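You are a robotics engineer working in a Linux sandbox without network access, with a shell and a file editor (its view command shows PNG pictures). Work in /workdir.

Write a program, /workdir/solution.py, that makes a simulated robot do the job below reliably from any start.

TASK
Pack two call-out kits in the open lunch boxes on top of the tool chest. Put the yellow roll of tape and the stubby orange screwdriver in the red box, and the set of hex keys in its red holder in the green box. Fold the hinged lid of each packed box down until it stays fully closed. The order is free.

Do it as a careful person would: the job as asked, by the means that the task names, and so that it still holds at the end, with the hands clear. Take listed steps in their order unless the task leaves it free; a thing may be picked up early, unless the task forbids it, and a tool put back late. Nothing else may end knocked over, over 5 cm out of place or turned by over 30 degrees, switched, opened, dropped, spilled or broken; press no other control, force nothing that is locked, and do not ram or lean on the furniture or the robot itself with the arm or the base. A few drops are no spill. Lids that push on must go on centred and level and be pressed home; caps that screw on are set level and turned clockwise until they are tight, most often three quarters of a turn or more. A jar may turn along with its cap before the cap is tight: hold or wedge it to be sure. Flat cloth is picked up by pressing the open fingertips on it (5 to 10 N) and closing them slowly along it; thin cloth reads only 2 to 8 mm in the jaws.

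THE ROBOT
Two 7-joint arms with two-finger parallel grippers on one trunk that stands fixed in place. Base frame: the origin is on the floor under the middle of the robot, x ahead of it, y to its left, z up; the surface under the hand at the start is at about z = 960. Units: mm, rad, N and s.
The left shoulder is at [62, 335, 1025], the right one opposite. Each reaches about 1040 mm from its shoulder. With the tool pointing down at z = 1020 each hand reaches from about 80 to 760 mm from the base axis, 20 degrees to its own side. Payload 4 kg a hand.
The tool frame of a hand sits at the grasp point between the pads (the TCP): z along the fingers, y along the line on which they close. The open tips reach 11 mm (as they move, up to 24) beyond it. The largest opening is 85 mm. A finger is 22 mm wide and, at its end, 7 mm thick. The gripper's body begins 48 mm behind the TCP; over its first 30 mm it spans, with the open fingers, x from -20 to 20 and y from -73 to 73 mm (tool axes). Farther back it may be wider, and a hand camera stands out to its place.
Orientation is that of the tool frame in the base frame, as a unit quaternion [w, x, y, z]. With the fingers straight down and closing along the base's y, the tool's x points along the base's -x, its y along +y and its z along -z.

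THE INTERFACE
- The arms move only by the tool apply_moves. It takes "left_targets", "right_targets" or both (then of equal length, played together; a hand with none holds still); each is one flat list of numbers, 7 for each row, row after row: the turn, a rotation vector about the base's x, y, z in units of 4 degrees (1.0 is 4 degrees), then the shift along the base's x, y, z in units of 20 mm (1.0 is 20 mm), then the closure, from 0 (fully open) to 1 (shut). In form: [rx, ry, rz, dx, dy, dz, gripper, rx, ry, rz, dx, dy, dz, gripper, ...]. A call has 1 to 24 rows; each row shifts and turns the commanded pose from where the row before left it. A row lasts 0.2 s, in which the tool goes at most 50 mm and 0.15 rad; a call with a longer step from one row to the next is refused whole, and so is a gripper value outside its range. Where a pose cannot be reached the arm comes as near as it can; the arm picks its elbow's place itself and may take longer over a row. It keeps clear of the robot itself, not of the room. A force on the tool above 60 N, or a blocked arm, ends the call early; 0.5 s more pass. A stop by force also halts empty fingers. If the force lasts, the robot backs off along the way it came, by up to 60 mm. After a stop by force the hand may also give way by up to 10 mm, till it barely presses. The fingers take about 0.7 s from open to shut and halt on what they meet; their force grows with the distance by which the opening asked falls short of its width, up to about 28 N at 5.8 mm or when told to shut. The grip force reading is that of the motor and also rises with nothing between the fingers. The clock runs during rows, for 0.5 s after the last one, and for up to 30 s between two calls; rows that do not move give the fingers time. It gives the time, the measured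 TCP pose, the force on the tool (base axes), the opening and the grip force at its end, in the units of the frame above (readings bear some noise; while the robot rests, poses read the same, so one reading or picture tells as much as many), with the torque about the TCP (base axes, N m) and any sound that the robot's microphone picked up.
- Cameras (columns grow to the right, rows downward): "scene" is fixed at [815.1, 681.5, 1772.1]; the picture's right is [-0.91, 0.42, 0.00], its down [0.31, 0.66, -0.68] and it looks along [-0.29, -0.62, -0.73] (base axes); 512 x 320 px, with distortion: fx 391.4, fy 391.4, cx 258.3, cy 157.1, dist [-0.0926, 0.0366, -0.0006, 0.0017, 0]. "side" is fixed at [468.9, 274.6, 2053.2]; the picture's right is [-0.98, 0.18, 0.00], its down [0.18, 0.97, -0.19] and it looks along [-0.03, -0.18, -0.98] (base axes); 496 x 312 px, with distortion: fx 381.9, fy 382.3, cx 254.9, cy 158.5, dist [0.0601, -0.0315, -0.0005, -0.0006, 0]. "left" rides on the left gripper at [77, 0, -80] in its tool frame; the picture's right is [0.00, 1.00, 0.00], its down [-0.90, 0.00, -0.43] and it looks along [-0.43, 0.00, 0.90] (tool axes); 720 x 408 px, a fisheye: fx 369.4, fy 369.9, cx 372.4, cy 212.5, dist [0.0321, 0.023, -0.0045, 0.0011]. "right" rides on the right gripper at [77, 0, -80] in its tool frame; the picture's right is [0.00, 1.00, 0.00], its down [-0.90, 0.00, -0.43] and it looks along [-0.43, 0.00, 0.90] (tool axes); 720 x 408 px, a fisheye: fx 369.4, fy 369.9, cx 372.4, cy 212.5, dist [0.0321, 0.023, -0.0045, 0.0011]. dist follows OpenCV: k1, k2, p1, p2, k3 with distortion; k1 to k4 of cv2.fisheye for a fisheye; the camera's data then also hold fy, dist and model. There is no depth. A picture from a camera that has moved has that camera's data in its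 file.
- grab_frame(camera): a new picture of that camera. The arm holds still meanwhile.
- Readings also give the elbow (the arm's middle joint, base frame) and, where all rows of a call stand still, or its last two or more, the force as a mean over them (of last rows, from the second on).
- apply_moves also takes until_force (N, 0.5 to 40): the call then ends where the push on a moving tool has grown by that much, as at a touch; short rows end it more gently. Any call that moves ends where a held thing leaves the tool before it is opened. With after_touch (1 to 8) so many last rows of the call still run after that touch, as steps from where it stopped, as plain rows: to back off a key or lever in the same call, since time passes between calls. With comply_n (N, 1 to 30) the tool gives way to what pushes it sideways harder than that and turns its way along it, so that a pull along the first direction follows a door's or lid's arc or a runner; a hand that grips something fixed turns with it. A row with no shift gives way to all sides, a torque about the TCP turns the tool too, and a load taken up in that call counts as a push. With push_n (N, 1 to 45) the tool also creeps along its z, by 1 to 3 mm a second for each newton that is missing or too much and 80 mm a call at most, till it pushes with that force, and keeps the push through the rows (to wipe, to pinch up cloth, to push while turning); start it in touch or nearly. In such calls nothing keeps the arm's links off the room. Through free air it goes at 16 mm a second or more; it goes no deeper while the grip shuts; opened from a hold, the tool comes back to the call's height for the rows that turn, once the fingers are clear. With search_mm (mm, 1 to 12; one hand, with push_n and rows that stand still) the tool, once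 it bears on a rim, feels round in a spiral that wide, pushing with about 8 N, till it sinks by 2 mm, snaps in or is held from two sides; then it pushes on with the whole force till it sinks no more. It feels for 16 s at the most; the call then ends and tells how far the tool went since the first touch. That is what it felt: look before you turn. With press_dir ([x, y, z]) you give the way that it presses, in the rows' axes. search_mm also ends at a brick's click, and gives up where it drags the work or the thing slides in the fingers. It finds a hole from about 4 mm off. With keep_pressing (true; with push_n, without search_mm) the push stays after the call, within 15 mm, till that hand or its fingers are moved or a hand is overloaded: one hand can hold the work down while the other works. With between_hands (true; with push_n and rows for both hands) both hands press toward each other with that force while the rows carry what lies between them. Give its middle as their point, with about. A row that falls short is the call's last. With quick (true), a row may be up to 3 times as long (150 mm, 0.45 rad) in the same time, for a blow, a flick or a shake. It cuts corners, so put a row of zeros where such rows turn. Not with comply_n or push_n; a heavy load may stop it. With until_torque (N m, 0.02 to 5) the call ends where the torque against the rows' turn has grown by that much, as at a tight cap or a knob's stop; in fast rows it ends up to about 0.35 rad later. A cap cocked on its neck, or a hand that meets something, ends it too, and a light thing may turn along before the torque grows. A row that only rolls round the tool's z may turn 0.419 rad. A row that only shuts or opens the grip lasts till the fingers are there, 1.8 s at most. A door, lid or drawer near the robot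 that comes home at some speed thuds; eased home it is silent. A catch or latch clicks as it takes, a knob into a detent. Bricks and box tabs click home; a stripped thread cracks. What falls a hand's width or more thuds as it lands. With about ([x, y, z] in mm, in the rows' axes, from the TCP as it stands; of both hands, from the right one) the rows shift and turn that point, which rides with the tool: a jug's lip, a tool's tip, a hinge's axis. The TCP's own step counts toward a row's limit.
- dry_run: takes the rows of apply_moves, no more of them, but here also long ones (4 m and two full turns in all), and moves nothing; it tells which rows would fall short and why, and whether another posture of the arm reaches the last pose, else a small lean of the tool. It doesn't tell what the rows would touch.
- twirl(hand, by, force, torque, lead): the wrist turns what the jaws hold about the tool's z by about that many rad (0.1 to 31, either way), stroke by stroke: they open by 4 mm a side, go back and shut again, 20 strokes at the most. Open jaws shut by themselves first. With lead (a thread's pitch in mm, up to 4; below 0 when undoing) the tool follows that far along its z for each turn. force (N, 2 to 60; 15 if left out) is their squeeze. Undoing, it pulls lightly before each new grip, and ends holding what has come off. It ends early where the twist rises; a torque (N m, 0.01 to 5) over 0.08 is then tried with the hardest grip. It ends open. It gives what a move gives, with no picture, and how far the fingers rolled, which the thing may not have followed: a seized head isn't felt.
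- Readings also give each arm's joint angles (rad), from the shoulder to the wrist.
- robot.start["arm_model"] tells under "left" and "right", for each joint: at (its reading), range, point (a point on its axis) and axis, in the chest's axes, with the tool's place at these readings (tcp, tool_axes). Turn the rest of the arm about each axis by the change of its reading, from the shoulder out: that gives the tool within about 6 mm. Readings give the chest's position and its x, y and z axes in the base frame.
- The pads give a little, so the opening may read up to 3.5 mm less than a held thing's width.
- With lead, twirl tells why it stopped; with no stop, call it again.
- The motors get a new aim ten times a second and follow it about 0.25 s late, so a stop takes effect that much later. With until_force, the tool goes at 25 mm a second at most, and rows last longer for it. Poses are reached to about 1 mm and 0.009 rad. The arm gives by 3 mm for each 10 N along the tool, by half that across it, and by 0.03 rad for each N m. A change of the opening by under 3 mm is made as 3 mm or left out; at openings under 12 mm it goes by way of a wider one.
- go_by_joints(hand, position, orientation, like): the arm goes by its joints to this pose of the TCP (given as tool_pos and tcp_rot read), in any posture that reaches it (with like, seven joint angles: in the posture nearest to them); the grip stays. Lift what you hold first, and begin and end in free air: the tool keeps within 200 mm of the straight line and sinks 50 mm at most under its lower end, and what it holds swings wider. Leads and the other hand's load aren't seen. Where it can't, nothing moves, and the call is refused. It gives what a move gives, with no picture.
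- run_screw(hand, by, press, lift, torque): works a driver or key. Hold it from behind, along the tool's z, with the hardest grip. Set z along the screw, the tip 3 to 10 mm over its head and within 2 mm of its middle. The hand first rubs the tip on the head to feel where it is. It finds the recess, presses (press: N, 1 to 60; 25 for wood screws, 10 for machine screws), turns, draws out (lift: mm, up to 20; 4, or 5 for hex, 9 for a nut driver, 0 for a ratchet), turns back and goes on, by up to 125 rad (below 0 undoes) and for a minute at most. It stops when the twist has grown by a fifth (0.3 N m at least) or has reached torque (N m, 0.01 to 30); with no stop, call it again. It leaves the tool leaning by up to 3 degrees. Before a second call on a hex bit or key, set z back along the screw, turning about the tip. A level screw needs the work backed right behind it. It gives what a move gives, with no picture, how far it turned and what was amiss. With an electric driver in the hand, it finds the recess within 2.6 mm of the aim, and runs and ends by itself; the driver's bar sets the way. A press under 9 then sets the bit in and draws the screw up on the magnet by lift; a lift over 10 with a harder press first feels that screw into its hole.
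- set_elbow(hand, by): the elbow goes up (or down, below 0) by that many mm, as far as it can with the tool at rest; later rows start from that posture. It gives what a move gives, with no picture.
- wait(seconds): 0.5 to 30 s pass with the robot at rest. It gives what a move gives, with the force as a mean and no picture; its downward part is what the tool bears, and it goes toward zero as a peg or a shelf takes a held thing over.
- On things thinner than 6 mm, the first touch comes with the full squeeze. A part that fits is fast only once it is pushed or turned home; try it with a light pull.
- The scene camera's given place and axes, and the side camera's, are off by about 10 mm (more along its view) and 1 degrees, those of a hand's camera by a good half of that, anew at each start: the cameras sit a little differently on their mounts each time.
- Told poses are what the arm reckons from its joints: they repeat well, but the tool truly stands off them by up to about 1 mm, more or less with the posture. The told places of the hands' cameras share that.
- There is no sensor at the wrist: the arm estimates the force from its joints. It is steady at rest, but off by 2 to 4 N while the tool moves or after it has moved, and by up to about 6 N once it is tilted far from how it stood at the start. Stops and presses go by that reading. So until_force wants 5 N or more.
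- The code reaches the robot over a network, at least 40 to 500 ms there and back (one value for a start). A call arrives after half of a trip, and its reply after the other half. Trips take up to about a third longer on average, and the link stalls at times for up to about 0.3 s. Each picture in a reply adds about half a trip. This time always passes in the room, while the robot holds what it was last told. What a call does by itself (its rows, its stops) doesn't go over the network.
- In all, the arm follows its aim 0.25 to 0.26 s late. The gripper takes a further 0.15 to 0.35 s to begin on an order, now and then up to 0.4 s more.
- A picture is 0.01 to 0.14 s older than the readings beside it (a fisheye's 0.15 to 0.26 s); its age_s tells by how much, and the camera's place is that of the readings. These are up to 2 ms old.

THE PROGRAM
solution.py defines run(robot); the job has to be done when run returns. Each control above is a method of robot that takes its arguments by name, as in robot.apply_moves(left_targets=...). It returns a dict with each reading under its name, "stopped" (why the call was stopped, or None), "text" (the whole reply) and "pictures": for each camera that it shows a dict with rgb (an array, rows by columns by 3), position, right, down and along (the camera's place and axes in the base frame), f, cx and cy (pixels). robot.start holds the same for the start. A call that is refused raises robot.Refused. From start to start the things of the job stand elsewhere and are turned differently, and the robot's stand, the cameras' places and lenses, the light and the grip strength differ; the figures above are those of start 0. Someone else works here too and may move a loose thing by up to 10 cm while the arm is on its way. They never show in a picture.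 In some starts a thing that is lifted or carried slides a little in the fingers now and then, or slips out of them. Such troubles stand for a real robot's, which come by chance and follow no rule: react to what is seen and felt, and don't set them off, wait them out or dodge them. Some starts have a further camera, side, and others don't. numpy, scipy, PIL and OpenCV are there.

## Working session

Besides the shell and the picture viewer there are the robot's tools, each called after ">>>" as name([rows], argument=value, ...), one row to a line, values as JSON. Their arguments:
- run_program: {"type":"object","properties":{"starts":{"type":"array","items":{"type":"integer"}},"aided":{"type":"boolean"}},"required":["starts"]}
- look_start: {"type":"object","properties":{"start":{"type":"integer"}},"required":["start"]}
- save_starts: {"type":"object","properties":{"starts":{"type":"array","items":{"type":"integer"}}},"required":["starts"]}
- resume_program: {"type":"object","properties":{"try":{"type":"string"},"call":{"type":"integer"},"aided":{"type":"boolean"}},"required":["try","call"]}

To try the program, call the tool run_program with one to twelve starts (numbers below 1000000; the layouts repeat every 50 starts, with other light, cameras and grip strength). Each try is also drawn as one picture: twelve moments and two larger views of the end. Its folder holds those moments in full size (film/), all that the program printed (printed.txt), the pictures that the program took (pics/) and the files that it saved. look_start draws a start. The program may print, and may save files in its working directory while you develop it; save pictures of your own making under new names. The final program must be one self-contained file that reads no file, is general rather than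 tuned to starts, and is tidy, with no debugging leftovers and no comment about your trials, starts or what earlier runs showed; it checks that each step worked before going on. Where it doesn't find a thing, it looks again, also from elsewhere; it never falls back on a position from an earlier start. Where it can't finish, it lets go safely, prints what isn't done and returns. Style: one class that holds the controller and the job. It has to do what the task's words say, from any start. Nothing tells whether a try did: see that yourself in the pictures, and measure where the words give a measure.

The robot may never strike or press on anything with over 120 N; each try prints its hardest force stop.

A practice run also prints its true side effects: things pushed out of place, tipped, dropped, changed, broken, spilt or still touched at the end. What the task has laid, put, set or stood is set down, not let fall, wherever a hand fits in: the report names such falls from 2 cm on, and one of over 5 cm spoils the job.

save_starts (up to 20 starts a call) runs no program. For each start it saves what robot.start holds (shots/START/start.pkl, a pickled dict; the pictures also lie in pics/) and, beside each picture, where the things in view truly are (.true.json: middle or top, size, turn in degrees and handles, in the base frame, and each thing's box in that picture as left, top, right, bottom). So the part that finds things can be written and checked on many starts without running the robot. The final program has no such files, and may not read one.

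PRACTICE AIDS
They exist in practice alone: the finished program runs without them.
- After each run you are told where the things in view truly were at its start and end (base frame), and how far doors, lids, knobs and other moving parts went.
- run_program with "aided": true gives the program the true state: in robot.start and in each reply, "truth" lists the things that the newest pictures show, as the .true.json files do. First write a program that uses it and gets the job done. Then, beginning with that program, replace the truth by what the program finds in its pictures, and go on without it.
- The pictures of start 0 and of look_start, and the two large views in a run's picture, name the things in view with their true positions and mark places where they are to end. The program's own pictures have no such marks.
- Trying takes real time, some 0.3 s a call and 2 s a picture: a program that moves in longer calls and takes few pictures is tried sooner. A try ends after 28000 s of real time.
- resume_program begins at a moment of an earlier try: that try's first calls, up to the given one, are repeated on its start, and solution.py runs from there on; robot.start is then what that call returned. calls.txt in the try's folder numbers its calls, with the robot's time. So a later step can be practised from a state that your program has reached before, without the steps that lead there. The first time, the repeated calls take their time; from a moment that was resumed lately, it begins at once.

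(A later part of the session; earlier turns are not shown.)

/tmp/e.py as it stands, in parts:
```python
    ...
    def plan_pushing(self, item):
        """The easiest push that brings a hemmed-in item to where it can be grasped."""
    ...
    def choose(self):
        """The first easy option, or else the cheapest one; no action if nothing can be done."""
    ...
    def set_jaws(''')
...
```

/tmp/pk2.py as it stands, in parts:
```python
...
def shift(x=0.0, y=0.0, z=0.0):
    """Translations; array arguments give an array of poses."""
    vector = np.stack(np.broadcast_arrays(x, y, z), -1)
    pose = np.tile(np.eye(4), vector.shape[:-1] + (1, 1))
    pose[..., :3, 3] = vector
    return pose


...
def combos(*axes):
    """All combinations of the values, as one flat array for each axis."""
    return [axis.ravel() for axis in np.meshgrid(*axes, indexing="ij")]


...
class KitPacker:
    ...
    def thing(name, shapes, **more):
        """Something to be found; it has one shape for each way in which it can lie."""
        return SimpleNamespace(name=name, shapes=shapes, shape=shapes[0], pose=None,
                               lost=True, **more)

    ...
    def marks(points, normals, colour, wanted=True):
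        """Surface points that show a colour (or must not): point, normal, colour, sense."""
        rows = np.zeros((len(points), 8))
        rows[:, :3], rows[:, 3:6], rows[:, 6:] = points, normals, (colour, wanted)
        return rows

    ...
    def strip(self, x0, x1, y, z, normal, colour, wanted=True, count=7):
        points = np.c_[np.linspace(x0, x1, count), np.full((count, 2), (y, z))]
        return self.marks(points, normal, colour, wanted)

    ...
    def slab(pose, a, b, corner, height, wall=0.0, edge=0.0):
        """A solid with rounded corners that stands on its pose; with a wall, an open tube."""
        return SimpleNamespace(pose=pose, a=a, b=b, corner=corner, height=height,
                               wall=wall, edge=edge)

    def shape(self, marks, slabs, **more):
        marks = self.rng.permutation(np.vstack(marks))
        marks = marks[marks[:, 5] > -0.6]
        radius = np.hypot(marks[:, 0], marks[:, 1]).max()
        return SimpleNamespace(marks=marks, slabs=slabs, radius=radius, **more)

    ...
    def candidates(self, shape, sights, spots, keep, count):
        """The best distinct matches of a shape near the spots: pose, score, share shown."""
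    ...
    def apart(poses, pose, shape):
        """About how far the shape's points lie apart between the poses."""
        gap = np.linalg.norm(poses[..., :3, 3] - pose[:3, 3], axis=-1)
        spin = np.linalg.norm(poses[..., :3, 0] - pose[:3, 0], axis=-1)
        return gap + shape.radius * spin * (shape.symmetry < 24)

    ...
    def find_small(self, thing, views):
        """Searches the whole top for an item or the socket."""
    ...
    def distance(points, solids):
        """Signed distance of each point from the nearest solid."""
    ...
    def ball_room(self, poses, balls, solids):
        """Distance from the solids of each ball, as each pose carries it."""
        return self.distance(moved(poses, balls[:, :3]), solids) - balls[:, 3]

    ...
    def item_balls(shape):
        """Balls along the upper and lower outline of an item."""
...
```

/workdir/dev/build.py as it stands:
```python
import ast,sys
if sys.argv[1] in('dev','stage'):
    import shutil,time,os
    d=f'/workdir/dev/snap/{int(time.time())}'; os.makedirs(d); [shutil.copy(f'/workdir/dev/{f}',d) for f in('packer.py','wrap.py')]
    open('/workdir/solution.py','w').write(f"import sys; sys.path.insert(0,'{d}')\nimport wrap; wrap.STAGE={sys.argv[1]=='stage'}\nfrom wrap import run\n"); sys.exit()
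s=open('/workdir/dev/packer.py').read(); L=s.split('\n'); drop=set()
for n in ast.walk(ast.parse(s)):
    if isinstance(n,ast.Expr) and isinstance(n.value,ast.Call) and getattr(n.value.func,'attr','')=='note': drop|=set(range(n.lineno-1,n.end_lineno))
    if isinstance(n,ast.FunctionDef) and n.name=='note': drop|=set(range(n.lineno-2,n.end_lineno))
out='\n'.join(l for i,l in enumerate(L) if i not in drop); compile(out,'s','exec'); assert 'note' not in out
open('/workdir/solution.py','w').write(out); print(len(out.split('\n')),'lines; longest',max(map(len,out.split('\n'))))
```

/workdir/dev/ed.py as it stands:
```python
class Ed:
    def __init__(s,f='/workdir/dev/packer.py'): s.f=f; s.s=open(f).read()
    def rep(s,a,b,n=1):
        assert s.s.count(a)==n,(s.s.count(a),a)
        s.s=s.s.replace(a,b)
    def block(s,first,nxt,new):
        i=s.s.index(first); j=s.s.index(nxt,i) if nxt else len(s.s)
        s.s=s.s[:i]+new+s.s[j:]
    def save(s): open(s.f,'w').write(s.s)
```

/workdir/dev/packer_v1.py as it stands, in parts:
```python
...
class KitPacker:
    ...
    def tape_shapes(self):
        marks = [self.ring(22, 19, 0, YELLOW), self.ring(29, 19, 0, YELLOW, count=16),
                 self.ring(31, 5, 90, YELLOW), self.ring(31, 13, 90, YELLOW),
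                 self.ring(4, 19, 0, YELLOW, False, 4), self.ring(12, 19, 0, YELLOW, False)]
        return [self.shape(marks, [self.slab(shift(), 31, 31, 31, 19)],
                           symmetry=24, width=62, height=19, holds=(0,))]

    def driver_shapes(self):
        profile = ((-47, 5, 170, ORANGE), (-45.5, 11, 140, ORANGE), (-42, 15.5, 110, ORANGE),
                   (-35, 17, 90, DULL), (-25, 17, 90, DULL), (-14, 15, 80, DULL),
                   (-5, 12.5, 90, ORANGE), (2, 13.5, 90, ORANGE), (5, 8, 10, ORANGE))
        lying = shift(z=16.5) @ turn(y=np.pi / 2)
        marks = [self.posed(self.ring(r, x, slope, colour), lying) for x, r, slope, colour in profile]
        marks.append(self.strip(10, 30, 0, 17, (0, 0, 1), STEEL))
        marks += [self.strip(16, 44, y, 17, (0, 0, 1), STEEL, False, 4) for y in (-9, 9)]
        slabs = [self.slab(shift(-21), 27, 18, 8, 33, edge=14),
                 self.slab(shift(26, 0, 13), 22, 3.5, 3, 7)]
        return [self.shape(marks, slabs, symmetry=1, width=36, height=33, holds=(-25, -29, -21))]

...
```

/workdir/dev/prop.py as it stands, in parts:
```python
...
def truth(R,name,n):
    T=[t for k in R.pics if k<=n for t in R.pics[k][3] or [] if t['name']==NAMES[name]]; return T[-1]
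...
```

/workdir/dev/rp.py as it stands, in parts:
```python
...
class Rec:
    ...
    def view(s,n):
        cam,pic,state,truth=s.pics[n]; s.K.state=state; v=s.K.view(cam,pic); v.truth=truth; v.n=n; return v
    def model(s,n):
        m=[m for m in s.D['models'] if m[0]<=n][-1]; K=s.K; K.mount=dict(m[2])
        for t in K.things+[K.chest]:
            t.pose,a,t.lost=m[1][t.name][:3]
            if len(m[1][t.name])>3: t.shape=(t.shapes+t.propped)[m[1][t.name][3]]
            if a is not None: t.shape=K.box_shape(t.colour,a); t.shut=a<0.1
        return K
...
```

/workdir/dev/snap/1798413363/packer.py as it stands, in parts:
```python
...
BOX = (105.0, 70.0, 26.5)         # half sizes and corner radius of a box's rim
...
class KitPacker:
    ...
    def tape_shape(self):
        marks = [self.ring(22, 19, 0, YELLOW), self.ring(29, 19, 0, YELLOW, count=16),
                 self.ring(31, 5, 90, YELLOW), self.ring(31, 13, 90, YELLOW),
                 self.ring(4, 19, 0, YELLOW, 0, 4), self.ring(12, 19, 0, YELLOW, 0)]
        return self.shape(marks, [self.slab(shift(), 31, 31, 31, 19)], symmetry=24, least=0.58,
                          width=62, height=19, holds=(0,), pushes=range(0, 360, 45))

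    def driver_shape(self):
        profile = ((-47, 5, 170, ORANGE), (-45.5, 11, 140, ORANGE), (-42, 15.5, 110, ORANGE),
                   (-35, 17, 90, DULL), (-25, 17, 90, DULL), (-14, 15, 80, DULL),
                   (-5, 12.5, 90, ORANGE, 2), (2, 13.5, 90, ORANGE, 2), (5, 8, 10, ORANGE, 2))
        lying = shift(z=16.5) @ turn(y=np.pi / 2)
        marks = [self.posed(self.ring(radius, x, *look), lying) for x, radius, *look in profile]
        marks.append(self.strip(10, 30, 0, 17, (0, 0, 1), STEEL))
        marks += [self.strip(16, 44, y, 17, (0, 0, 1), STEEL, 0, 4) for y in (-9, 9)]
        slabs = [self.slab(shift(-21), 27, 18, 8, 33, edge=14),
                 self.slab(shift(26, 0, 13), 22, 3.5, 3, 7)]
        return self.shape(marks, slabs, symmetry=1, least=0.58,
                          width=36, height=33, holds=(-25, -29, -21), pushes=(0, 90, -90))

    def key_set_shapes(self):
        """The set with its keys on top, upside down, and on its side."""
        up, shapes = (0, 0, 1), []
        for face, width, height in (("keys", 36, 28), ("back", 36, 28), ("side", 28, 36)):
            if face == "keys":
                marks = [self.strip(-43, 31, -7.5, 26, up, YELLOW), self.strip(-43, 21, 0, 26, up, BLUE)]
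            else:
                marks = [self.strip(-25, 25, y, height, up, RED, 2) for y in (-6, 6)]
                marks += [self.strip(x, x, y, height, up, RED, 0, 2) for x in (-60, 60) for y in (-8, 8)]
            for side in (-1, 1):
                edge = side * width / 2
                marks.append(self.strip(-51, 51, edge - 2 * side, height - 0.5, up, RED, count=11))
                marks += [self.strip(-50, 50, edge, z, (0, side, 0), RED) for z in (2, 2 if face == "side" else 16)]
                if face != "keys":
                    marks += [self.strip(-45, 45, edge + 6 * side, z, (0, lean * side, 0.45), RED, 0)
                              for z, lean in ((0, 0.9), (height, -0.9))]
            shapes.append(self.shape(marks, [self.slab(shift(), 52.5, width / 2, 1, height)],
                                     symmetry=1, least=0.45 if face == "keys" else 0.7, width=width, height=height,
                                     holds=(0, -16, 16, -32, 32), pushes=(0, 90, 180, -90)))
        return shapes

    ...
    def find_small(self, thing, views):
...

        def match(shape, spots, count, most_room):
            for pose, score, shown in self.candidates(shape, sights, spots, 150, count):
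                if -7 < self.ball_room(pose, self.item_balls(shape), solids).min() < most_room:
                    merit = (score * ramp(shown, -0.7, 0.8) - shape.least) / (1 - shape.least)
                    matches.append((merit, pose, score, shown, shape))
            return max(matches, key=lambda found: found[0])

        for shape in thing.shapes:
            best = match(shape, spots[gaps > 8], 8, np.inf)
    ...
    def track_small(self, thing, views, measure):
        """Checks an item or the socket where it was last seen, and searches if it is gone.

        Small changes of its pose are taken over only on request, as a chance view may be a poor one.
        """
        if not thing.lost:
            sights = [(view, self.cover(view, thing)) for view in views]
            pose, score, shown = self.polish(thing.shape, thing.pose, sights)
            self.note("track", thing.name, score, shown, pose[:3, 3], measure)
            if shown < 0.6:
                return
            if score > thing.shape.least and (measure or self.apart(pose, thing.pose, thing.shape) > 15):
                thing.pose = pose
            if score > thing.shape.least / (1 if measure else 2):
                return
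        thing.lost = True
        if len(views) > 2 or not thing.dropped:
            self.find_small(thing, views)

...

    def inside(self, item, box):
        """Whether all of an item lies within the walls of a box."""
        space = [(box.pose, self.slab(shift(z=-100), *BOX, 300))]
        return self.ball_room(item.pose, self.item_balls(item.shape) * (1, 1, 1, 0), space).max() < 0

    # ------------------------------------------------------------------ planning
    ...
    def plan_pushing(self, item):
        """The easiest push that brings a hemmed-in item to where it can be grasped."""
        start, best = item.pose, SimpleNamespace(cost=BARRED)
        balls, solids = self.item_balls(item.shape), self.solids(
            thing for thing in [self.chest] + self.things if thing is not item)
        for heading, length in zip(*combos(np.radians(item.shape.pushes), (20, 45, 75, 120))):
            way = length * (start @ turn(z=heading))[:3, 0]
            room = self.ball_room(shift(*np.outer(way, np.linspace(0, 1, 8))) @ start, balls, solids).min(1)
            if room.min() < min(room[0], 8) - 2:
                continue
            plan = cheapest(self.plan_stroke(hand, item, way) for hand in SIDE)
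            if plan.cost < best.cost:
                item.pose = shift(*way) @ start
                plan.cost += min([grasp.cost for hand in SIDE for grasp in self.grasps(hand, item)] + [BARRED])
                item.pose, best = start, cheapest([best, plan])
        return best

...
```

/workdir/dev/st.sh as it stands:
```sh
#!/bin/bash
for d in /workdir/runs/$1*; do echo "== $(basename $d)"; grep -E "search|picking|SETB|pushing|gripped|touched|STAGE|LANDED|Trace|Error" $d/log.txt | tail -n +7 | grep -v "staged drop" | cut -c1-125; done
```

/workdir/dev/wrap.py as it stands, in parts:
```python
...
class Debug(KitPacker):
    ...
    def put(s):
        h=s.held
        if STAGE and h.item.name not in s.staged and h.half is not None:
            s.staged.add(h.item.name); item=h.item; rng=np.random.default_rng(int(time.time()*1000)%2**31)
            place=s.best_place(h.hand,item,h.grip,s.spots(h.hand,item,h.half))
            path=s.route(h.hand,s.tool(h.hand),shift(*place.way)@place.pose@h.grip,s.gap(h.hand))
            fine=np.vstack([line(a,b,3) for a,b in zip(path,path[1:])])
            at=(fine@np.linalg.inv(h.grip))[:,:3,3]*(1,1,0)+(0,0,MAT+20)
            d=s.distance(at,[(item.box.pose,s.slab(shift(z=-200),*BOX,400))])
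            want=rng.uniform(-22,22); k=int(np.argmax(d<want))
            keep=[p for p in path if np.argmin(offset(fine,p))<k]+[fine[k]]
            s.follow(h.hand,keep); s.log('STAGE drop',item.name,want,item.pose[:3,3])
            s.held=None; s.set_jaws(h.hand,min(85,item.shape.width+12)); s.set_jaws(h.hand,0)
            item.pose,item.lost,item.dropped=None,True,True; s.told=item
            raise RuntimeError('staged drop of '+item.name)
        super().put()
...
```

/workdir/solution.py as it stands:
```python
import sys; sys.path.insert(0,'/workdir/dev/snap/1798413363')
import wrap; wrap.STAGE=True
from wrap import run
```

```bash
cd /workdir/dev; cat prop.py; echo ----; ./st.sh 022 | head -120
```

```text
from rp import *
CASES=[('021_start208','hex key set',58),('021_start208','tape',137),('021_start209','tape',129),('021_start209','tape',186),('021_start213','screwdriver',189),('021_start225','hex key set',49)]
def truth(R,name,n):
    T=[t for k in R.pics if k<=n for t in R.pics[k][3] or [] if t['name']==NAMES[name]]; return T[-1]
if __name__=='__main__':
    ims=[]
    for run,name,n in CASES:
        R=Rec(run); K=R.model(n); T=truth(R,name,n); print(run,name,T['centre'],T['yaw'],T.get('tilt'))
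        ns=[k for k in R.pics if k<=n][-6:]; row=[]
        for k in ns:
            v=R.view(k); (p,),(d,)=K.project(v,np.array([T['centre']])); r=int(90*370/d)
            im=cv2.copyMakeBorder(v.picture['rgb'][...,::-1],900,900,900,900,0); x,y=np.clip(p,-500,1100).astype(int)+900
            row.append(cv2.resize(im[y-r:y+r,x-r:x+r],(230,230),interpolation=cv2.INTER_CUBIC))
        ims.append(np.hstack(row))
    cv2.imwrite('/tmp/a.png',np.vstack(ims))
----
== 022_start210
 21    45s  picking hex key set right 0 0.27 0.39 10.00 0.00 0.00 68 [ 0.  0. 70.]
 36    80s  gripped hex key set 36.00
 39    90s STAGE drop hex key set 19.68 [ 576.5 -200.9 1039.3]
 44    96s LANDED hex key set [ 524. -166.  974.] yaw 122.00 tilt 180 local [ -67.  -142.1   14. ]
 64   132s    search hex key set 0.92 1.00 [ 522.9 -166.1  960. ] h28/0.7 slant 0
 64   132s  picking hex key set right 0 0.23 0.39 10.00 0.00 0.00 68 [ 0.  0. 70.]
 79   162s  gripped hex key set 36.00
 88   181s  touched 1.64
115   238s  picking tape left 1 0.61 0.72 20.00 0.00 0.00 85.00 [ 0.  0. 70.]
130   262s  gripped tape 61.60
132   265s STAGE drop tape 15.51 [ 567.3  183.4 1030.6]
137   271s LANDED tape [481. 220. 969.] yaw -136.00 tilt 180 local [-213.6  -30.9    9. ]
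159   312s    search tape 0.98 1.00 [481.2 220.3 960. ] h19/0.58 slant 0
159   312s  picking screwdriver left -1 0.92 0.59 10.00 0.00 -29.00 68 [ 0.  0. 70.]
174   339s  gripped screwdriver 35.60
177   350s STAGE drop screwdriver -3.77 [ 617.1  123.  1027.2]
182   355s LANDED screwdriver [581. 118. 977.] yaw 142.00 tilt 42 local [-80.7 -84.6  17. ]
202   390s    search screwdriver 0.92 0.97 [581.2 119.8 960. ] h33/0.58 slant 0
202   390s  picking tape left 1 1.40 0.72 20.00 0.00 0.00 85.00 [ 0.  0. 70.]
216   412s  gripped tape 61.90
224   427s  touched 0.80
== 022_start217
 21    43s  picking tape left 1 0.75 0.74 20.00 0.00 0.00 85.00 [ -6.2 -23.1  65.8]
 30    69s    search tape 0.99 0.78 [409.5 282.5 960. ] h19/0.58 slant 0
 30    69s SETBACK RuntimeError('the tape is not where it was')
 34    72s  picking tape left 1 0.85 0.74 20.00 0.00 0.00 85.00 [ -6.2 -23.1  65.8]
 47    87s  gripped tape 60.70
 51    98s SETBACK RuntimeError('the tape slipped out of the fingers')
 74   133s    search tape 0.96 1.00 [540.  147.5 960. ] h19/0.58 slant 0
 74   133s  picking tape left 1 0.52 0.74 20.00 0.00 0.00 85.00 [ 0.  0. 70.]
 88   156s  gripped tape 61.70
 96   170s  touched 1.20
101   175s  picking screwdriver left 0 2.04 0.80 10.00 0.00 -21.00 68 [ 0.  0. 70.]
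115   194s  gripped screwdriver 35.50
117   199s STAGE drop screwdriver 9.23 [ 574.5   72.2 1031.5]
122   205s LANDED screwdriver [ 577.   75. 1001.] yaw 27.00 tilt 49 local [ 91.8 -73.5  41. ]
142   240s    search screwdriver 0.91 1.00 [587.3  82.3 960. ] h33/0.58 slant -35
142   240s  picking hex key set right 0 3.29 0.21 -10.00 9.00 0.00 54 [ 0.  0. 70.]
157   266s  gripped hex key set 38.40
159   268s SETBACK RuntimeError('the hex key set slipped out of the fingers')
183   306s    search hex key set 0.89 0.96 [ 435.8 -229.1  960. ] h28/0.45 slant 0
183   306s  picking hex key set right 0 5.25 0.15 10.00 9.00 0.00 44 [ 0.  0. 70.]
198   332s  gripped hex key set 38.40
200   336s STAGE drop hex key set 12.62 [ 461.6 -228.7 1033.1]
205   342s LANDED hex key set [ 392. -225.  978.] yaw 136.00 tilt 90 local [-191.3   -5.2   18. ]
225   376s    search hex key set 0.95 0.81 [ 391.2 -226.1  960. ] h36/0.7 slant 0
225   376s  picking hex key set right 0 0.73 0.21 -10.00 0.00 0.00 60 [ 8.7 -8.5 68.9]
235   398s SETBACK RuntimeError('the hex key set is not where it was')
239   401s  picking hex key set right 0 0.37 0.12 0.00 0.00 0.00 60 [ 0.  0. 70.]
252   416s  gripped hex key set 28.10
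260   431s  touched 0.82
284   475s  pushing screwdriver right 6.33 [-58.9 104.6   0. ] [ 8.7 20.6 26.4]
316   536s    search screwdriver 0.92 0.94 [592. 136. 960.] h33/0.58 slant 0
316   536s  picking screwdriver right 0 13.08 1.87 36.00 18.00 -29.00 54 [-44.1  -7.3  53.9]
331   562s  gripped screwdriver 35.30
338   575s  touched 1.36
== 022_start229
 21    46s  picking hex key set right 0 0.18 0.31 10.00 0.00 0.00 68 [ 0.  0. 70.]
 35    76s  gripped hex key set 36.00
 37    80s STAGE drop hex key set 18.81 [ 595.8 -194.3 1031.3]
 42    86s LANDED hex key set [ 576. -197. 1014.] yaw 6.00 tilt 90 local [141.3  27.1  54. ]
 63   126s    search hex key set 0.79 0.95 [642.4 300.1 963. ] h28/0.7 slant -24
 63   126s  picking screwdriver left -1 0.36 2.50 20.00 0.00 -29.00 68 [ 0.  0. 70.]
 77   153s  gripped screwdriver 35.60
 79   157s STAGE drop screwdriver -17.95 [ 614.1  126.1 1029.9]
 84   163s LANDED screwdriver [629. 193. 978.] yaw -30.00 tilt 100 local [21.6 -0.7 18. ]
105   204s    search screwdriver 0.84 1.00 [631.2 195.7 963. ] h33/0.58 slant 0
105   204s  picking screwdriver left 1 1.69 0.81 10.00 0.00 -21.00 54 [ 0.  0. 70.]
120   230s  gripped screwdriver 31.70
128   245s  touched -0.16
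133   251s  picking tape left 0 2.45 2.67 -10.00 0.00 0.00 85.00 [12.2  0.1 68.9]
147   273s  gripped tape 60.50
149   277s STAGE drop tape 12.89 [ 531.8  148.4 1031. ]
154   284s LANDED tape [467. 126. 969.] yaw 156.00 tilt 180 local [ 166.1 -100.2    9. ]
175   325s    search tape 0.91 1.00 [465.9 124.7 960. ] h19/0.58 slant 0
175   325s  picking tape left 0 0.33 2.16 0.00 0.00 0.00 85.00 [ 0.  0. 70.]
189   348s  gripped tape 61.60
194   356s SETBACK RuntimeError('something is where the tape was to go')
204   370s  touched 1.58
== 022_start233
 21    52s  picking hex key set right 0 0.14 0.29 0.00 0.00 0.00 68 [ 0.  0. 70.]
 35    89s  gripped hex key set 36.10
 37    95s STAGE drop hex key set -5.30 [ 554.8 -164.1 1030.8]
 42   102s LANDED hex key set [ 605. -208.  978.] yaw 45.00 tilt 180 local [17.   1.7 18. ]
 62   146s    search hex key set 0.79 0.96 [711.7 212.7 963. ] h36/0.7 slant -24
 62   146s  picking tape left -1 0.38 0.87 -10.00 0.00 0.00 85.00 [ 0.  0. 70.]
 75   176s  gripped tape 61.60
 77   181s STAGE drop tape 3.58 [ 533.7  157.9 1031.9]
 82   188s LANDED tape [475. 132. 969.] yaw 126.00 tilt 180 local [-169.3  -15.3    9. ]
102   232s    search tape 0.94 1.00 [475.  131.9 960. ] h19/0.58 slant 0
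102   232s  picking tape left -1 0.35 0.93 0.00 0.00 0.00 85.00 [ 0.  0. 70.]
116   264s  gripped tape 61.20
124   281s  touched 1.18
129   288s  picking screwdriver left 0 0.20 0.62 0.00 0.00 -21.00 68 [ 0.  0. 70.]
143   315s  gripped screwdriver 35.70
145   323s STAGE drop screwdriver 16.19 [ 531.1  133.3 1026.1]
150   330s LANDED screwdriver [418.  93. 969.] yaw 83.00 tilt 166 local [-238.   -25.3    9. ]
170   374s    search screwdriver 0.94 1.00 [419.7  94.2 960. ] h33/0.58 slant 0
170   374s  picking screwdriver left 0 0.22 0.61 10.00 0.00 -21.00 68 [ 0.  0. 70.]
185   406s  gripped screwdriver 35.70
193   425s  touched 1.14
```

```bash
cd /workdir/dev; python3 - <<'E'
from ed import Ed
e=Ed()
e.rep('''        def match(shape, spots, count, most_room):
            for pose, score, shown in self.candidates(shape, sights, spots, 150, count):
                if -7 < self.ball_room(pose, self.item_balls(shape), solids).min() < most_room:
''','''        def match(shape, spots, count, most_room):
            # A thing of one colour cannot be made out in a box of that colour.
            alike = [self.column(box) for box in self.boxes if (shape.marks[:, 6] == box.colour).all()]
            spots = spots[self.distance(spots[:, :3, 3], alike) > 8]
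            for pose, score, shown in self.candidates(shape, sights, spots, 150, count):
                room = self.ball_room(pose, self.item_balls(shape), solids).min()
                if -7 < room < most_room and self.distance(pose[:3, 3], alike) > 4:
''')
e.rep('''    def inside(self, item, box):
        """Whether all of an item lies within the walls of a box."""
        space = [(box.pose, self.slab(shift(z=-100), *BOX, 300))]
        return self.ball_room(item.pose, self.item_balls(item.shape) * (1, 1, 1, 0), space).max() < 0
''','''    def column(self, box):
        """The space in, over and under a box, as a solid."""
        return box.pose, self.slab(shift(z=-100), *BOX, 300)

    def inside(self, item, box):
        """Whether all of an item lies within the walls of a box."""
        return self.ball_room(item.pose, self.item_balls(item.shape) * (1, 1, 1, 0), [self.column(box)]).max() < 0
''')
e.rep('''holds=(-25, -29, -21), pushes=(0, 90, -90))''','''holds=(-25, -29, -21))''')
e.rep('''holds=(0,), pushes=range(0, 360, 45))''','''holds=(0,))''')
e.rep('''holds=(0, -16, 16, -32, 32), pushes=(0, 90, 180, -90)))''','''holds=(0, -16, 16, -32, 32)))''')
e.rep('''combos(np.radians(item.shape.pushes), (20, 45, 75, 120))''','''combos(np.radians(range(0, 360, 30)), (20, 45, 75, 120))''')
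e.save()
E
cat > hx.py <<'E'
from prop import *
for run,n in [('022_start233',62),('022_start229',63),('022_start210',64),('022_start217',183),('022_start217',225),('021_start208',58),('021_start208',157),('021_start225',49),('020_start126',58),('020_start134',143)]:
    name='hex key set'
    R=Rec(run); K=R.model(n); T=truth(R,name,n); print(run,name,T['centre'],T['yaw'],T.get('tilt'))
    it=[t for t in K.items if t.name==name][0]; it.dropped=True; it.lost=True; it.pose=None
    views=[R.view(k) for k in [k for k in R.pics if k<=n][-6:]]
    t=time.time(); K.find_small(it,views); t=time.time()-t
    print(f'      {t:.0f}s', 'LOST' if it.lost else (it.pose@it.shape.slant@(0,0,it.shape.height/2,1))[:3]-T['centre'])
E
OMP_NUM_THREADS=1 python3 hx.py
```

```text
022_start233 hex key set [605.0, -208.0, 978.0] 45.0 180
      search hex key set 0.84 1.00 [ 604.9 -207.4  963. ] h28/0.7 slant 0
      7s [-0.1  0.6 -1. ]
022_start229 hex key set [-27.0, -1129.0, 14.0] -35.0 0
      search hex key set 0.49 0.64 [800.5 221.3 960. ] h28/0.45 slant 38
      7s LOST
022_start210 hex key set [524.0, -166.0, 974.0] 122.0 180
      search hex key set 0.92 1.00 [ 522.9 -166.1  960. ] h28/0.7 slant 0
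      7s [-1.1 -0.1  0. ]
022_start217 hex key set [436.0, -229.0, 974.0] 85.0 0
      search hex key set 0.89 0.96 [ 435.8 -229.1  960. ] h28/0.45 slant 0
      7s [-0.2 -0.1  0. ]
022_start217 hex key set [392.0, -225.0, 978.0] 136.0 90
      search hex key set 0.95 0.81 [ 391.2 -226.1  960. ] h36/0.7 slant 0
      7s [-0.8 -1.1  0. ]
021_start208 hex key set [567.0, -190.0, 995.0] -169.0 25
      search hex key set 0.82 1.00 [ 571.9 -187.6  960. ] h28/0.45 slant 24
      6s [-0.7  1.4 -2.5]
021_start208 hex key set [567.0, -190.0, 995.0] -169.0 25
      search hex key set 0.86 1.00 [ 571.9 -187.4  960. ] h28/0.45 slant 24
      6s [-0.7  1.5 -2.5]
021_start225 hex key set [488.0, -263.0, 997.0] 13.0 27
      search hex key set 0.62 1.00 [ 454.6 -220.3  960. ] h28/0.45 slant 0
      7s [-33.4  42.7 -23. ]
020_start126 hex key set [448.0, -112.0, 974.0] 95.0 0
      search hex key set 0.94 1.00 [ 449.4 -111.3  960. ] h28/0.45 slant 0
      6s [1.4 0.7 0. ]
020_start134 hex key set [468.0, -207.0, 974.0] -131.0 0
      search hex key set 0.93 1.00 [ 468.4 -205.7  960. ] h28/0.45 slant 0
      7s [0.4 1.3 0. ]
```

```bash
cd /workdir/dev; cat > t1.py <<'E'
from rp import *
R=Rec('022_start210'); K=R.model(230); K.state=R.pics[max(k for k in R.pics if k<=230)][2]
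t=time.time(); it=K.items[1]; p=K.plan_pushing(it); print(p.cost,p.way,p.hand,time.time()-t)
t=time.time(); a,p=K.choose(); print(a,p.cost,time.time()-t)
E
OMP_NUM_THREADS=1 python3 t1.py; cat tmc.py | head -80
```

```text
5.464446212059146 [-116.    30.9    0. ] left 8.223772048950195
<bound method KitPacker.push of <packer.KitPacker object at 0x7f9cfddb6900>> 7.464446212059146 8.28544545173645
from tplan import *
from top import top
from dbg import sheet
rng=np.random.default_rng(int(sys.argv[1])); ims=[]; tally={}
for trial in range(int(sys.argv[2])):
    i=int(rng.integers(35)); K=world(i); k=int(rng.integers(3)); it=K.items[k]; it.shape=it.shapes[int(rng.integers(len(it.shapes)))]
    start=it.pose; sol=K.solids(t for t in [K.chest]+K.things if t is not it)
    while True:
        p=start[:2,3]+rng.uniform()*(it.box.pose[:2,3]-start[:2,3])+rng.normal(size=2)*50
        it.pose=shift(*p,K.support(*p))@turn(z=rng.uniform(0,6.3)); room=K.ball_room(it.pose,K.item_balls(it.shape),sol).min()
        if -0.5<room<12 and (np.abs((np.linalg.inv(K.chest.pose)@it.pose)[:2,3])<CHEST).all(): break
    it.dropped=True; own=K.inside(it,it.box); acts=[]; im=top(K,0.5); t0=time.time()
    for o in K.items:
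        if o is not it: o.lost=True     # only this one is planned for
    K.boxes[it.box is K.boxes[0]].shut=True
    for step in range(4):
        act,p=K.choose()
        if not act: acts.append('NONE'); break
        if act==K.push: acts.append(f'push{p.cost:.0f}'); it.pose=shift(*p.way)@it.pose
        elif p.half is None: acts.append(f'aside{p.cost:.0f}'); it.pose=p.place.pose
        else: acts.append(f'pick{p.cost:.0f}'); break
    key=(own,it.name[:4],'NONE' if acts[-1]=='NONE' else 'push' if len(acts)>1 else 'ok'); tally[key]=tally.get(key,0)+1
    if acts[-1]=='NONE' or len(acts)>1 or p.cost>EASY: print(trial,i,it.name[:4],'own' if own else '',acts,f'{time.time()-t0:.0f}s',flush=True)
    if acts[-1]=='NONE' and not own: cv2.putText(im,f'{trial} {it.name[:4]}',(5,20),0,0.7,(0,0,0),2); ims.append(im)
print(sorted(tally.items()))
if ims: cv2.imwrite(f'/tmp/mc{sys.argv[1]}.png',sheet(ims,6,1))
```

```bash
cd /workdir/dev; python3 - <<'E'
import glob,re,numpy as np
num=lambda s:[float(x) for x in re.findall(r'-?\d+\.?\d*',s)]
rows=[]
for d in sorted(glob.glob('/workdir/runs/01[7-9]*/log.txt')+glob.glob('/workdir/runs/02*/log.txt')):
    last={}
    for l in open(d):
        for nm in ('socket','tape','screwdriver','hex key set'):
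            if f' search {nm} ' in l:
                v=num(l.split(nm)[1]); 
                if len(v)>=5: last[nm]=np.array(v[2:4])
            elif f' track {nm} ' in l and nm in last:
                v=num(l.split(nm)[1]); dev=np.linalg.norm(np.array(v[2:4])-last[nm]); meas='True' in l
                if meas: last[nm]=np.array(v[2:4])
                elif dev>8 and v[1]>=0.6 and v[0]>0.45: print(d.split('/')[3],l.strip()[:90],round(dev,1))
E
```

```text
018_start115 34    70s    track hex key set 0.97 0.83 [ 532.9 -278.7  960. ] False 28.5
020_start128 52   108s    track socket 0.56 0.60 [809.  -72.2 960. ] False 22.1
020_start129 50   104s    track socket 0.60 0.61 [795.5 -18.2 960. ] False 18.5
020_start134 38    98s    track hex key set 0.87 0.93 [ 510.9 -230.6  960. ] False 9.5
020_start134 42   104s    track hex key set 0.88 0.94 [ 510.7 -231.1  960. ] False 10.0
020_start134 50   125s    track hex key set 0.88 0.93 [ 511.1 -230.2  960. ] False 9.0
020_start134 58   141s    track hex key set 0.88 0.94 [ 510.7 -231.1  960. ] False 10.0
020_start134 64   158s    track hex key set 0.87 0.94 [ 510.7 -231.1  960. ] False 10.0
020_start134 68   164s    track hex key set 0.88 0.94 [ 510.7 -231.1  960. ] False 10.0
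020_start134 77   190s    track hex key set 0.87 0.96 [ 510.7 -231.1  960. ] False 10.0
020_start134 85   207s    track hex key set 0.88 0.96 [ 510.7 -231.1  960. ] False 10.0
020_start134 91   220s    track hex key set 0.88 0.93 [ 511.3 -229.7  960. ] False 8.5
020_start134 98   238s    track hex key set 0.88 0.94 [ 510.7 -231.1  960. ] False 10.0
020_start134 103   245s    track hex key set 0.88 0.96 [ 510.7 -231.1  960. ] False 10.0
021_start208 104   206s    track hex key set 0.84 0.93 [ 564.6 -175.4  960. ] False 15.7
021_start208 108   210s    track hex key set 0.84 0.93 [ 565.3 -174.5  960. ] False 16.4
021_start208 117   228s    track hex key set 0.85 0.93 [ 564.3 -175.4  960. ] False 15.8
021_start209 159   334s    track tape 0.83 0.74 [672.3 158.1 960. ] False 11.0
021_start213 145   274s    track tape 0.94 1.00 [688.5 202.1 963. ] False 15.1
021_start213 149   277s    track tape 0.90 1.00 [688.7 202.7 963. ] False 14.9
021_start225 130   262s    track hex key set 0.75 0.88 [ 490.8 -247.7  960. ] False 16.7
021_start225 134   266s    track hex key set 0.76 0.90 [ 486.  -249.8  960. ] False 15.2
021_start225 141   277s    track hex key set 0.77 0.92 [ 485.6 -250.   960. ] False 15.1
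021_start225 149   292s    track hex key set 0.75 0.88 [ 490.8 -247.7  960. ] False 16.7
021_start225 154   302s    track hex key set 0.77 0.92 [ 485.6 -250.   960. ] False 15.1
021_start225 161   317s    track hex key set 0.77 0.90 [ 485.6 -250.   960. ] False 15.1
021_start225 187   367s    track hex key set 0.78 0.88 [ 486.3 -249.4  960. ] False 24.5
022_start210 35    77s    track hex key set 0.95 0.72 [ 519.  -247.1  960. ] False 8.1
022_start229 115   223s    track hex key set 0.77 0.81 [651.2 298.9 963. ] False 9.0
022_start229 194   356s    track hex key set 0.84 0.84 [661. 298. 963.] False 19.4
022_start229 197   358s    track hex key set 0.87 0.82 [665.3 296.8 963. ] False 23.9
022_start229 201   361s    track hex key set 0.84 0.87 [664.2 296.7 963. ] False 22.8
022_start229 209   375s    track hex key set 0.86 0.87 [666.1 297.2 963. ] False 24.6
022_start229 215   389s    track hex key set 0.82 0.93 [652.8 309.5 963. ] False 14.4
```

```bash
cd /workdir/dev; python3 - <<'E'
from ed import Ed
e=Ed()
e.rep('''            if score > thing.shape.least and (measure or self.apart(pose, thing.pose, thing.shape) > 15):
''','''            plainly_moved = shown > 0.8 and self.apart(pose, thing.pose, thing.shape) > 15
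            if score > thing.shape.least and (measure or plainly_moved):
''')
e.save()
e=Ed('/workdir/dev/wrap.py')
e.rep('''s.set_jaws(h.hand,min(85,item.shape.width+12)); s.set_jaws(h.hand,0)''','''s.set_jaws(h.hand,min(85,item.shape.width+24))''')
e.save()
E
python3 build.py stage; cat ../solution.py
```

```text
import sys; sys.path.insert(0,'/workdir/dev/snap/1798415285')
import wrap; wrap.STAGE=True
from wrap import run
```

>>> run_program(starts=[260,283,201,216,222,227], aided=true)

```text
start 260: the program ran to its end; ended at 490 s after 273 calls; force stops 0; side effects: none; picture: runs/023_start260/film.png
truly, at the start (base frame, mm): insulating tape middle [490.0, 201.0, 969.0], turned -99.0 degrees; lunch box middle [690.0, 164.0, 981.0], turned -24.0 degrees; stubby screwdriver middle [484.0, 0.0, 976.0], turned -106.0 degrees; lunch box lid middle [735.0, 266.0, 1070.0], turned to 105.0 degrees (shut 0.0, open 105.0); hex key set middle [524.0, -253.0, 974.0], turned -56.0 degrees; lunch box middle [665.0, -233.0, 981.0], turned -90.0 degrees; second lunch box lid middle [777.0, -234.0, 1070.0], turned to 105.0 degrees (shut 0.0, open 105.0); top tool chest drawer middle [561.0, -50.0, 872.0], slid to 0.0 (shut 0.0, open 375.0)
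truly, at the end (base frame, mm): insulating tape middle [737.0, 153.0, 973.0], turned -147.0 degrees; lunch box middle [690.0, 164.0, 981.0], turned -24.0 degrees; stubby screwdriver middle [671.0, 152.0, 973.0], turned -49.0 degrees; lunch box lid middle [689.0, 161.0, 1027.0], turned to -0.0 degrees (shut 0.0, open 105.0); hex key set middle [664.0, -229.0, 978.0], turned 90.0 degrees; lunch box middle [662.0, -232.0, 981.0], turned -91.0 degrees; second lunch box lid middle [660.0, -232.0, 1027.0], turned to -0.0 degrees (shut 0.0, open 105.0)
truly, parts that move: lunch box lid turns from 0 (shut) to 105 (open) degrees: 105 at the start, -0 to 105 on the way, -0 at the end; second lunch box lid turns from 0 (shut) to 105 (open) degrees: 105 at the start, -0 to 105 on the way, -0 at the end; top tool chest drawer slides from 0 (shut) to 375 (open) mm: 0 at the start, 0 to 0 on the way, 0 at the end; top left relay cabinet drawer slides from 0 (shut) to 125 (open) mm: 0 at the start, 0 to 0 on the way, 0 at the end; second left relay cabinet drawer slides from 0 (shut) to 125 (open) mm: 0 at the start, 0 to 0 on the way, 0 at the end; top second relay cabinet drawer slides from 0 (shut) to 125 (open) mm: 0 at the start, 0 to 0 on the way, 0 at the end; third left relay cabinet drawer slides from 0 (shut) to 125 (open) mm: 0 at the start, 0 to 0 on the way, 0 at the end; second second relay cabinet drawer slides from 0 (shut) to 125 (open) mm: 0 at the start, 0 to 0 on the way, 0 at the end
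Setback: staged drop of hex key set.
Setback: staged drop of tape.
Setback: the screwdriver is not where it was.
Setback: staged drop of screwdriver.
Both kits are packed and shut.
shut [True, True] t 489.9

start 283: the program ran to its end; ended at 561 s after 279 calls; force stops 0; side effects: none; picture: runs/023_start283/film.png
truly, at the start (base frame, mm): insulating tape middle [421.0, 13.0, 969.0], turned 96.0 degrees; lunch box middle [619.0, 223.0, 981.0], turned 27.0 degrees; stubby screwdriver middle [522.0, 15.0, 976.0], turned -107.0 degrees; lunch box lid middle [568.0, 323.0, 1070.0], turned to 105.0 degrees (shut 0.0, open 105.0); hex key set middle [428.0, -95.0, 974.0], turned 20.0 degrees; lunch box middle [609.0, -194.0, 981.0], turned -114.0 degrees; second lunch box lid middle [711.0, -239.0, 1070.0], turned to 105.0 degrees (shut 0.0, open 105.0); top tool chest drawer middle [461.0, 0.0, 872.0], slid to 0.0 (shut 0.0, open 375.0)
truly, at the end (base frame, mm): insulating tape middle [654.0, 251.0, 973.0], turned -135.0 degrees; lunch box middle [619.0, 223.0, 981.0], turned 27.0 degrees; stubby screwdriver middle [586.0, 211.0, 973.0], turned 70.0 degrees; lunch box lid middle [620.0, 220.0, 1027.0], turned to -0.0 degrees (shut 0.0, open 105.0); hex key set middle [611.0, -195.0, 982.0], turned 66.0 degrees; lunch box middle [609.0, -194.0, 981.0], turned -114.0 degrees; second lunch box lid middle [607.0, -193.0, 1027.0], turned to -0.0 degrees (shut 0.0, open 105.0)
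truly, parts that move: lunch box lid turns from 0 (shut) to 105 (open) degrees: 105 at the start, -0 to 105 on the way, -0 at the end; second lunch box lid turns from 0 (shut) to 105 (open) degrees: 105 at the start, -0 to 105 on the way, -0 at the end; top tool chest drawer slides from 0 (shut) to 375 (open) mm: 0 at the start, 0 to 0 on the way, 0 at the end; top left relay cabinet drawer slides from 0 (shut) to 125 (open) mm: 0 at the start, 0 to 0 on the way, 0 at the end; top second relay cabinet drawer slides from 0 (shut) to 125 (open) mm: 0 at the start, 0 to 0 on the way, 0 at the end; label printer lid turns from 0 (shut) to 92 (open) degrees: -0 at the start, -0 to -0 on the way, -0 at the end; second left relay cabinet drawer slides from 0 (shut) to 125 (open) mm: 0 at the start, 0 to 0 on the way, 0 at the end
Setback: staged drop of hex key set.
Setback: staged drop of screwdriver.
Setback: staged drop of tape.
Both kits are packed and shut.
shut [True, True] t 560.5

start 201: the program ran to its end; ended at 557 s after 306 calls; force stops 0; side effects: hex key set was dropped, not set down; insulating tape was let fall 4 cm into its place; hex key set was let fall 14 cm into its place; picture: runs/023_start201/film.png
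truly, at the start (base frame, mm): insulating tape middle [432.0, 142.0, 969.0], turned 9.0 degrees; lunch box middle [666.0, 235.0, 981.0], turned 172.0 degrees; stubby screwdriver middle [430.0, 1.0, 976.0], turned -114.0 degrees; lunch box lid middle [650.0, 124.0, 1070.0], turned to 105.0 degrees (shut 0.0, open 105.0); hex key set middle [418.0, -265.0, 974.0], turned 105.0 degrees; lunch box middle [587.0, -210.0, 981.0], turned 80.0 degrees; second lunch box lid middle [477.0, -190.0, 1070.0], turned to 105.0 degrees (shut 0.0, open 105.0); top tool chest drawer middle [461.0, 0.0, 872.0], slid to 0.0 (shut 0.0, open 375.0)
truly, at the end (base frame, mm): insulating tape middle [606.0, 276.0, 995.0], turned -108.0 degrees; lunch box middle [667.0, 235.0, 981.0], turned 172.0 degrees; stubby screwdriver middle [622.0, 230.0, 978.0], turned -135.0 degrees; lunch box lid middle [667.0, 237.0, 1027.0], turned to -0.0 degrees (shut 0.0, open 105.0); hex key set middle [570.0, -213.0, 978.0], turned 77.0 degrees; lunch box middle [571.0, -211.0, 981.0], turned 78.0 degrees; second lunch box lid middle [574.0, -212.0, 1027.0], turned to -0.0 degrees (shut 0.0, open 105.0)
truly, parts that move: lunch box lid turns from 0 (shut) to 105 (open) degrees: 105 at the start, -0 to 105 on the way, -0 at the end; second lunch box lid turns from 0 (shut) to 105 (open) degrees: 105 at the start, -0 to 105 on the way, -0 at the end; top tool chest drawer slides from 0 (shut) to 375 (open) mm: 0 at the start, 0 to 0 on the way, 0 at the end; top left relay cabinet drawer slides from 0 (shut) to 125 (open) mm: 0 at the start, 0 to 0 on the way, 0 at the end; second left relay cabinet drawer slides from 0 (shut) to 125 (open) mm: 0 at the start, 0 to 0 on the way, 0 at the end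; top second relay cabinet drawer slides from 0 (shut) to 125 (open) mm: 0 at the start, 0 to 0 on the way, 0 at the end; label printer lid turns from 0 (shut) to 92 (open) degrees: -0 at the start, -0 to -0 on the way, -0 at the end; third left relay cabinet drawer slides from 0 (shut) to 125 (open) mm: 0 at the start, 0 to 0 on the way, 0 at the end
Setback: staged drop of screwdriver.
Setback: staged drop of tape.
Setback: staged drop of hex key set.
Both kits are packed and shut.
shut [True, True] t 556.7

start 216: the program ran to its end; ended at 643 s after 360 calls; force stops 0; side effects: none; picture: runs/023_start216/film.png
truly, at the start (base frame, mm): insulating tape middle [431.0, 147.0, 969.0], turned -82.0 degrees; lunch box middle [592.0, 192.0, 981.0], turned 81.0 degrees; stubby screwdriver middle [474.0, -79.0, 976.0], turned 14.0 degrees; lunch box lid middle [482.0, 210.0, 1070.0], turned to 105.0 degrees (shut 0.0, open 105.0); hex key set middle [527.0, -169.0, 974.0], turned 44.0 degrees; lunch box middle [695.0, -128.0, 981.0], turned -102.0 degrees; second lunch box lid middle [805.0, -150.0, 1070.0], turned to 105.0 degrees (shut 0.0, open 105.0); top tool chest drawer middle [511.0, 50.0, 872.0], slid to 0.0 (shut 0.0, open 375.0)
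truly, at the end (base frame, mm): insulating tape middle [610.0, 236.0, 973.0], turned 0.0 degrees; lunch box middle [592.0, 192.0, 981.0], turned 81.0 degrees; stubby screwdriver middle [591.0, 142.0, 978.0], turned -63.0 degrees; lunch box lid middle [595.0, 191.0, 1027.0], turned to -0.0 degrees (shut 0.0, open 105.0); hex key set middle [693.0, -157.0, 978.0], turned 49.0 degrees; lunch box middle [699.0, -134.0, 981.0], turned -102.0 degrees; second lunch box lid middle [697.0, -133.0, 1027.0], turned to -0.0 degrees (shut 0.0, open 105.0)
truly, parts that move: lunch box lid turns from 0 (shut) to 105 (open) degrees: 105 at the start, -0 to 105 on the way, -0 at the end; second lunch box lid turns from 0 (shut) to 105 (open) degrees: 105 at the start, -0 to 105 on the way, -0 at the end; top tool chest drawer slides from 0 (shut) to 375 (open) mm: 0 at the start, 0 to 0 on the way, 0 at the end; second tool chest drawer slides from 0 (shut) to 375 (open) mm: 0 at the start, 0 to 0 on the way, 0 at the end; top left relay cabinet drawer slides from 0 (shut) to 125 (open) mm: 0 at the start, 0 to 0 on the way, 0 at the end; second left relay cabinet drawer slides from 0 (shut) to 125 (open) mm: 0 at the start, 0 to 0 on the way, 0 at the end; top second relay cabinet drawer slides from 0 (shut) to 125 (open) mm: 0 at the start, 0 to 0 on the way, 0 at the end; third left relay cabinet drawer slides from 0 (shut) to 125 (open) mm: 0 at the start, 0 to 0 on the way, 0 at the end
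Setback: the screwdriver slipped out of the fingers.
Setback: the screwdriver slipped out of the fingers.
Setback: staged drop of screwdriver.
Setback: the hex key set is not where it was.
Setback: staged drop of hex key set.
Setback: staged drop of tape.
Both kits are packed and shut.
shut [True, True] t 642.5

start 222: the program ran to its end; ended at 552 s after 308 calls; force stops 0; side effects: none; picture: runs/023_start222/film.png
truly, at the start (base frame, mm): insulating tape middle [511.0, 48.0, 969.0], turned 45.0 degrees; lunch box middle [697.0, 178.0, 981.0], turned 27.0 degrees; stubby screwdriver middle [484.0, -248.0, 976.0], turned 93.0 degrees; lunch box lid middle [646.0, 277.0, 1070.0], turned to 105.0 degrees (shut 0.0, open 105.0); hex key set middle [537.0, -278.0, 974.0], turned -93.0 degrees; lunch box middle [712.0, -200.0, 981.0], turned -108.0 degrees; second lunch box lid middle [818.0, -235.0, 1070.0], turned to 105.0 degrees (shut 0.0, open 105.0)
truly, at the end (base frame, mm): insulating tape middle [742.0, 191.0, 973.0], turned -154.0 degrees; lunch box middle [697.0, 178.0, 981.0], turned 27.0 degrees; stubby screwdriver middle [655.0, 171.0, 976.0], turned 160.0 degrees; lunch box lid middle [698.0, 176.0, 1027.0], turned to -0.0 degrees (shut 0.0, open 105.0); hex key set middle [704.0, -202.0, 978.0], turned 71.0 degrees; lunch box middle [708.0, -201.0, 981.0], turned -108.0 degrees; second lunch box lid middle [705.0, -200.0, 1027.0], turned to -0.0 degrees (shut 0.0, open 105.0)
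truly, parts that move: lunch box lid turns from 0 (shut) to 105 (open) degrees: 105 at the start, -0 to 105 on the way, -0 at the end; second lunch box lid turns from 0 (shut) to 105 (open) degrees: 105 at the start, -0 to 105 on the way, -0 at the end; top tool chest drawer slides from 0 (shut) to 375 (open) mm: 0 at the start, 0 to 0 on the way, 0 at the end; second tool chest drawer slides from 0 (shut) to 375 (open) mm: 0 at the start, 0 to 0 on the way, 0 at the end; third tool chest drawer slides from 0 (shut) to 375 (open) mm: 0 at the start, 0 to 0 on the way, 0 at the end; fourth tool chest drawer slides from 0 (shut) to 375 (open) mm: 0 at the start, 0 to 0 on the way, 0 at the end; top left relay cabinet drawer slides from 0 (shut) to 125 (open) mm: 0 at the start, 0 to 0 on the way, 0 at the end; second left relay cabinet drawer slides from 0 (shut) to 125 (open) mm: 0 at the start, 0 to 0 on the way, 0 at the end
Setback: staged drop of tape.
Setback: staged drop of screwdriver.
Setback: the screwdriver slipped out of the fingers.
Setback: staged drop of hex key set.
Both kits are packed and shut.
shut [True, True] t 551.5

start 227: the program ran to its end; ended at 579 s after 309 calls; force stops 0; side effects: none; picture: runs/023_start227/film.png
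truly, at the start (base frame, mm): insulating tape middle [534.0, 149.0, 969.0], turned 12.0 degrees; lunch box middle [740.0, 223.0, 981.0], turned -136.0 degrees; stubby screwdriver middle [537.0, 38.0, 976.0], turned 53.0 degrees; lunch box lid middle [818.0, 143.0, 1070.0], turned to 105.0 degrees (shut 0.0, open 105.0); hex key set middle [485.0, -172.0, 974.0], turned 56.0 degrees; lunch box middle [700.0, -197.0, 981.0], turned 180.0 degrees; second lunch box lid middle [700.0, -309.0, 1070.0], turned to 105.0 degrees (shut 0.0, open 105.0)
truly, at the end (base frame, mm): insulating tape middle [777.0, 250.0, 973.0], turned -136.0 degrees; lunch box middle [739.0, 224.0, 981.0], turned -137.0 degrees; stubby screwdriver middle [709.0, 199.0, 978.0], turned 154.0 degrees; lunch box lid middle [738.0, 226.0, 1027.0], turned to -0.0 degrees (shut 0.0, open 105.0); hex key set middle [703.0, -196.0, 982.0], turned 0.0 degrees; lunch box middle [701.0, -197.0, 981.0], turned 180.0 degrees; second lunch box lid middle [701.0, -195.0, 1027.0], turned to -0.0 degrees (shut 0.0, open 105.0)
truly, parts that move: lunch box lid turns from 0 (shut) to 105 (open) degrees: 105 at the start, -0 to 105 on the way, -0 at the end; second lunch box lid turns from 0 (shut) to 105 (open) degrees: 105 at the start, -0 to 105 on the way, -0 at the end; top tool chest drawer slides from 0 (shut) to 375 (open) mm: 0 at the start, 0 to 0 on the way, 0 at the end; shredder lid turns from 0 (shut) to 92 (open) degrees: -0 at the start, -0 to -0 on the way, -0 at the end; top left relay cabinet drawer slides from 0 (shut) to 125 (open) mm: 0 at the start, 0 to 0 on the way, 0 at the end; second left relay cabinet drawer slides from 0 (shut) to 125 (open) mm: 0 at the start, 0 to 0 on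 the way, 0 at the end; top second relay cabinet drawer slides from 0 (shut) to 125 (open) mm: 0 at the start, 0 to 0 on the way, 0 at the end; second second relay cabinet drawer slides from 0 (shut) to 125 (open) mm: 0 at the start, 0 to 0 on the way, 0 at the end
Setback: staged drop of screwdriver.
Setback: staged drop of tape.
Setback: staged drop of hex key set.
Setback: the hex key set slipped out of the fingers.
Both kits are packed and shut.
shut [True, True] t 579.4
```

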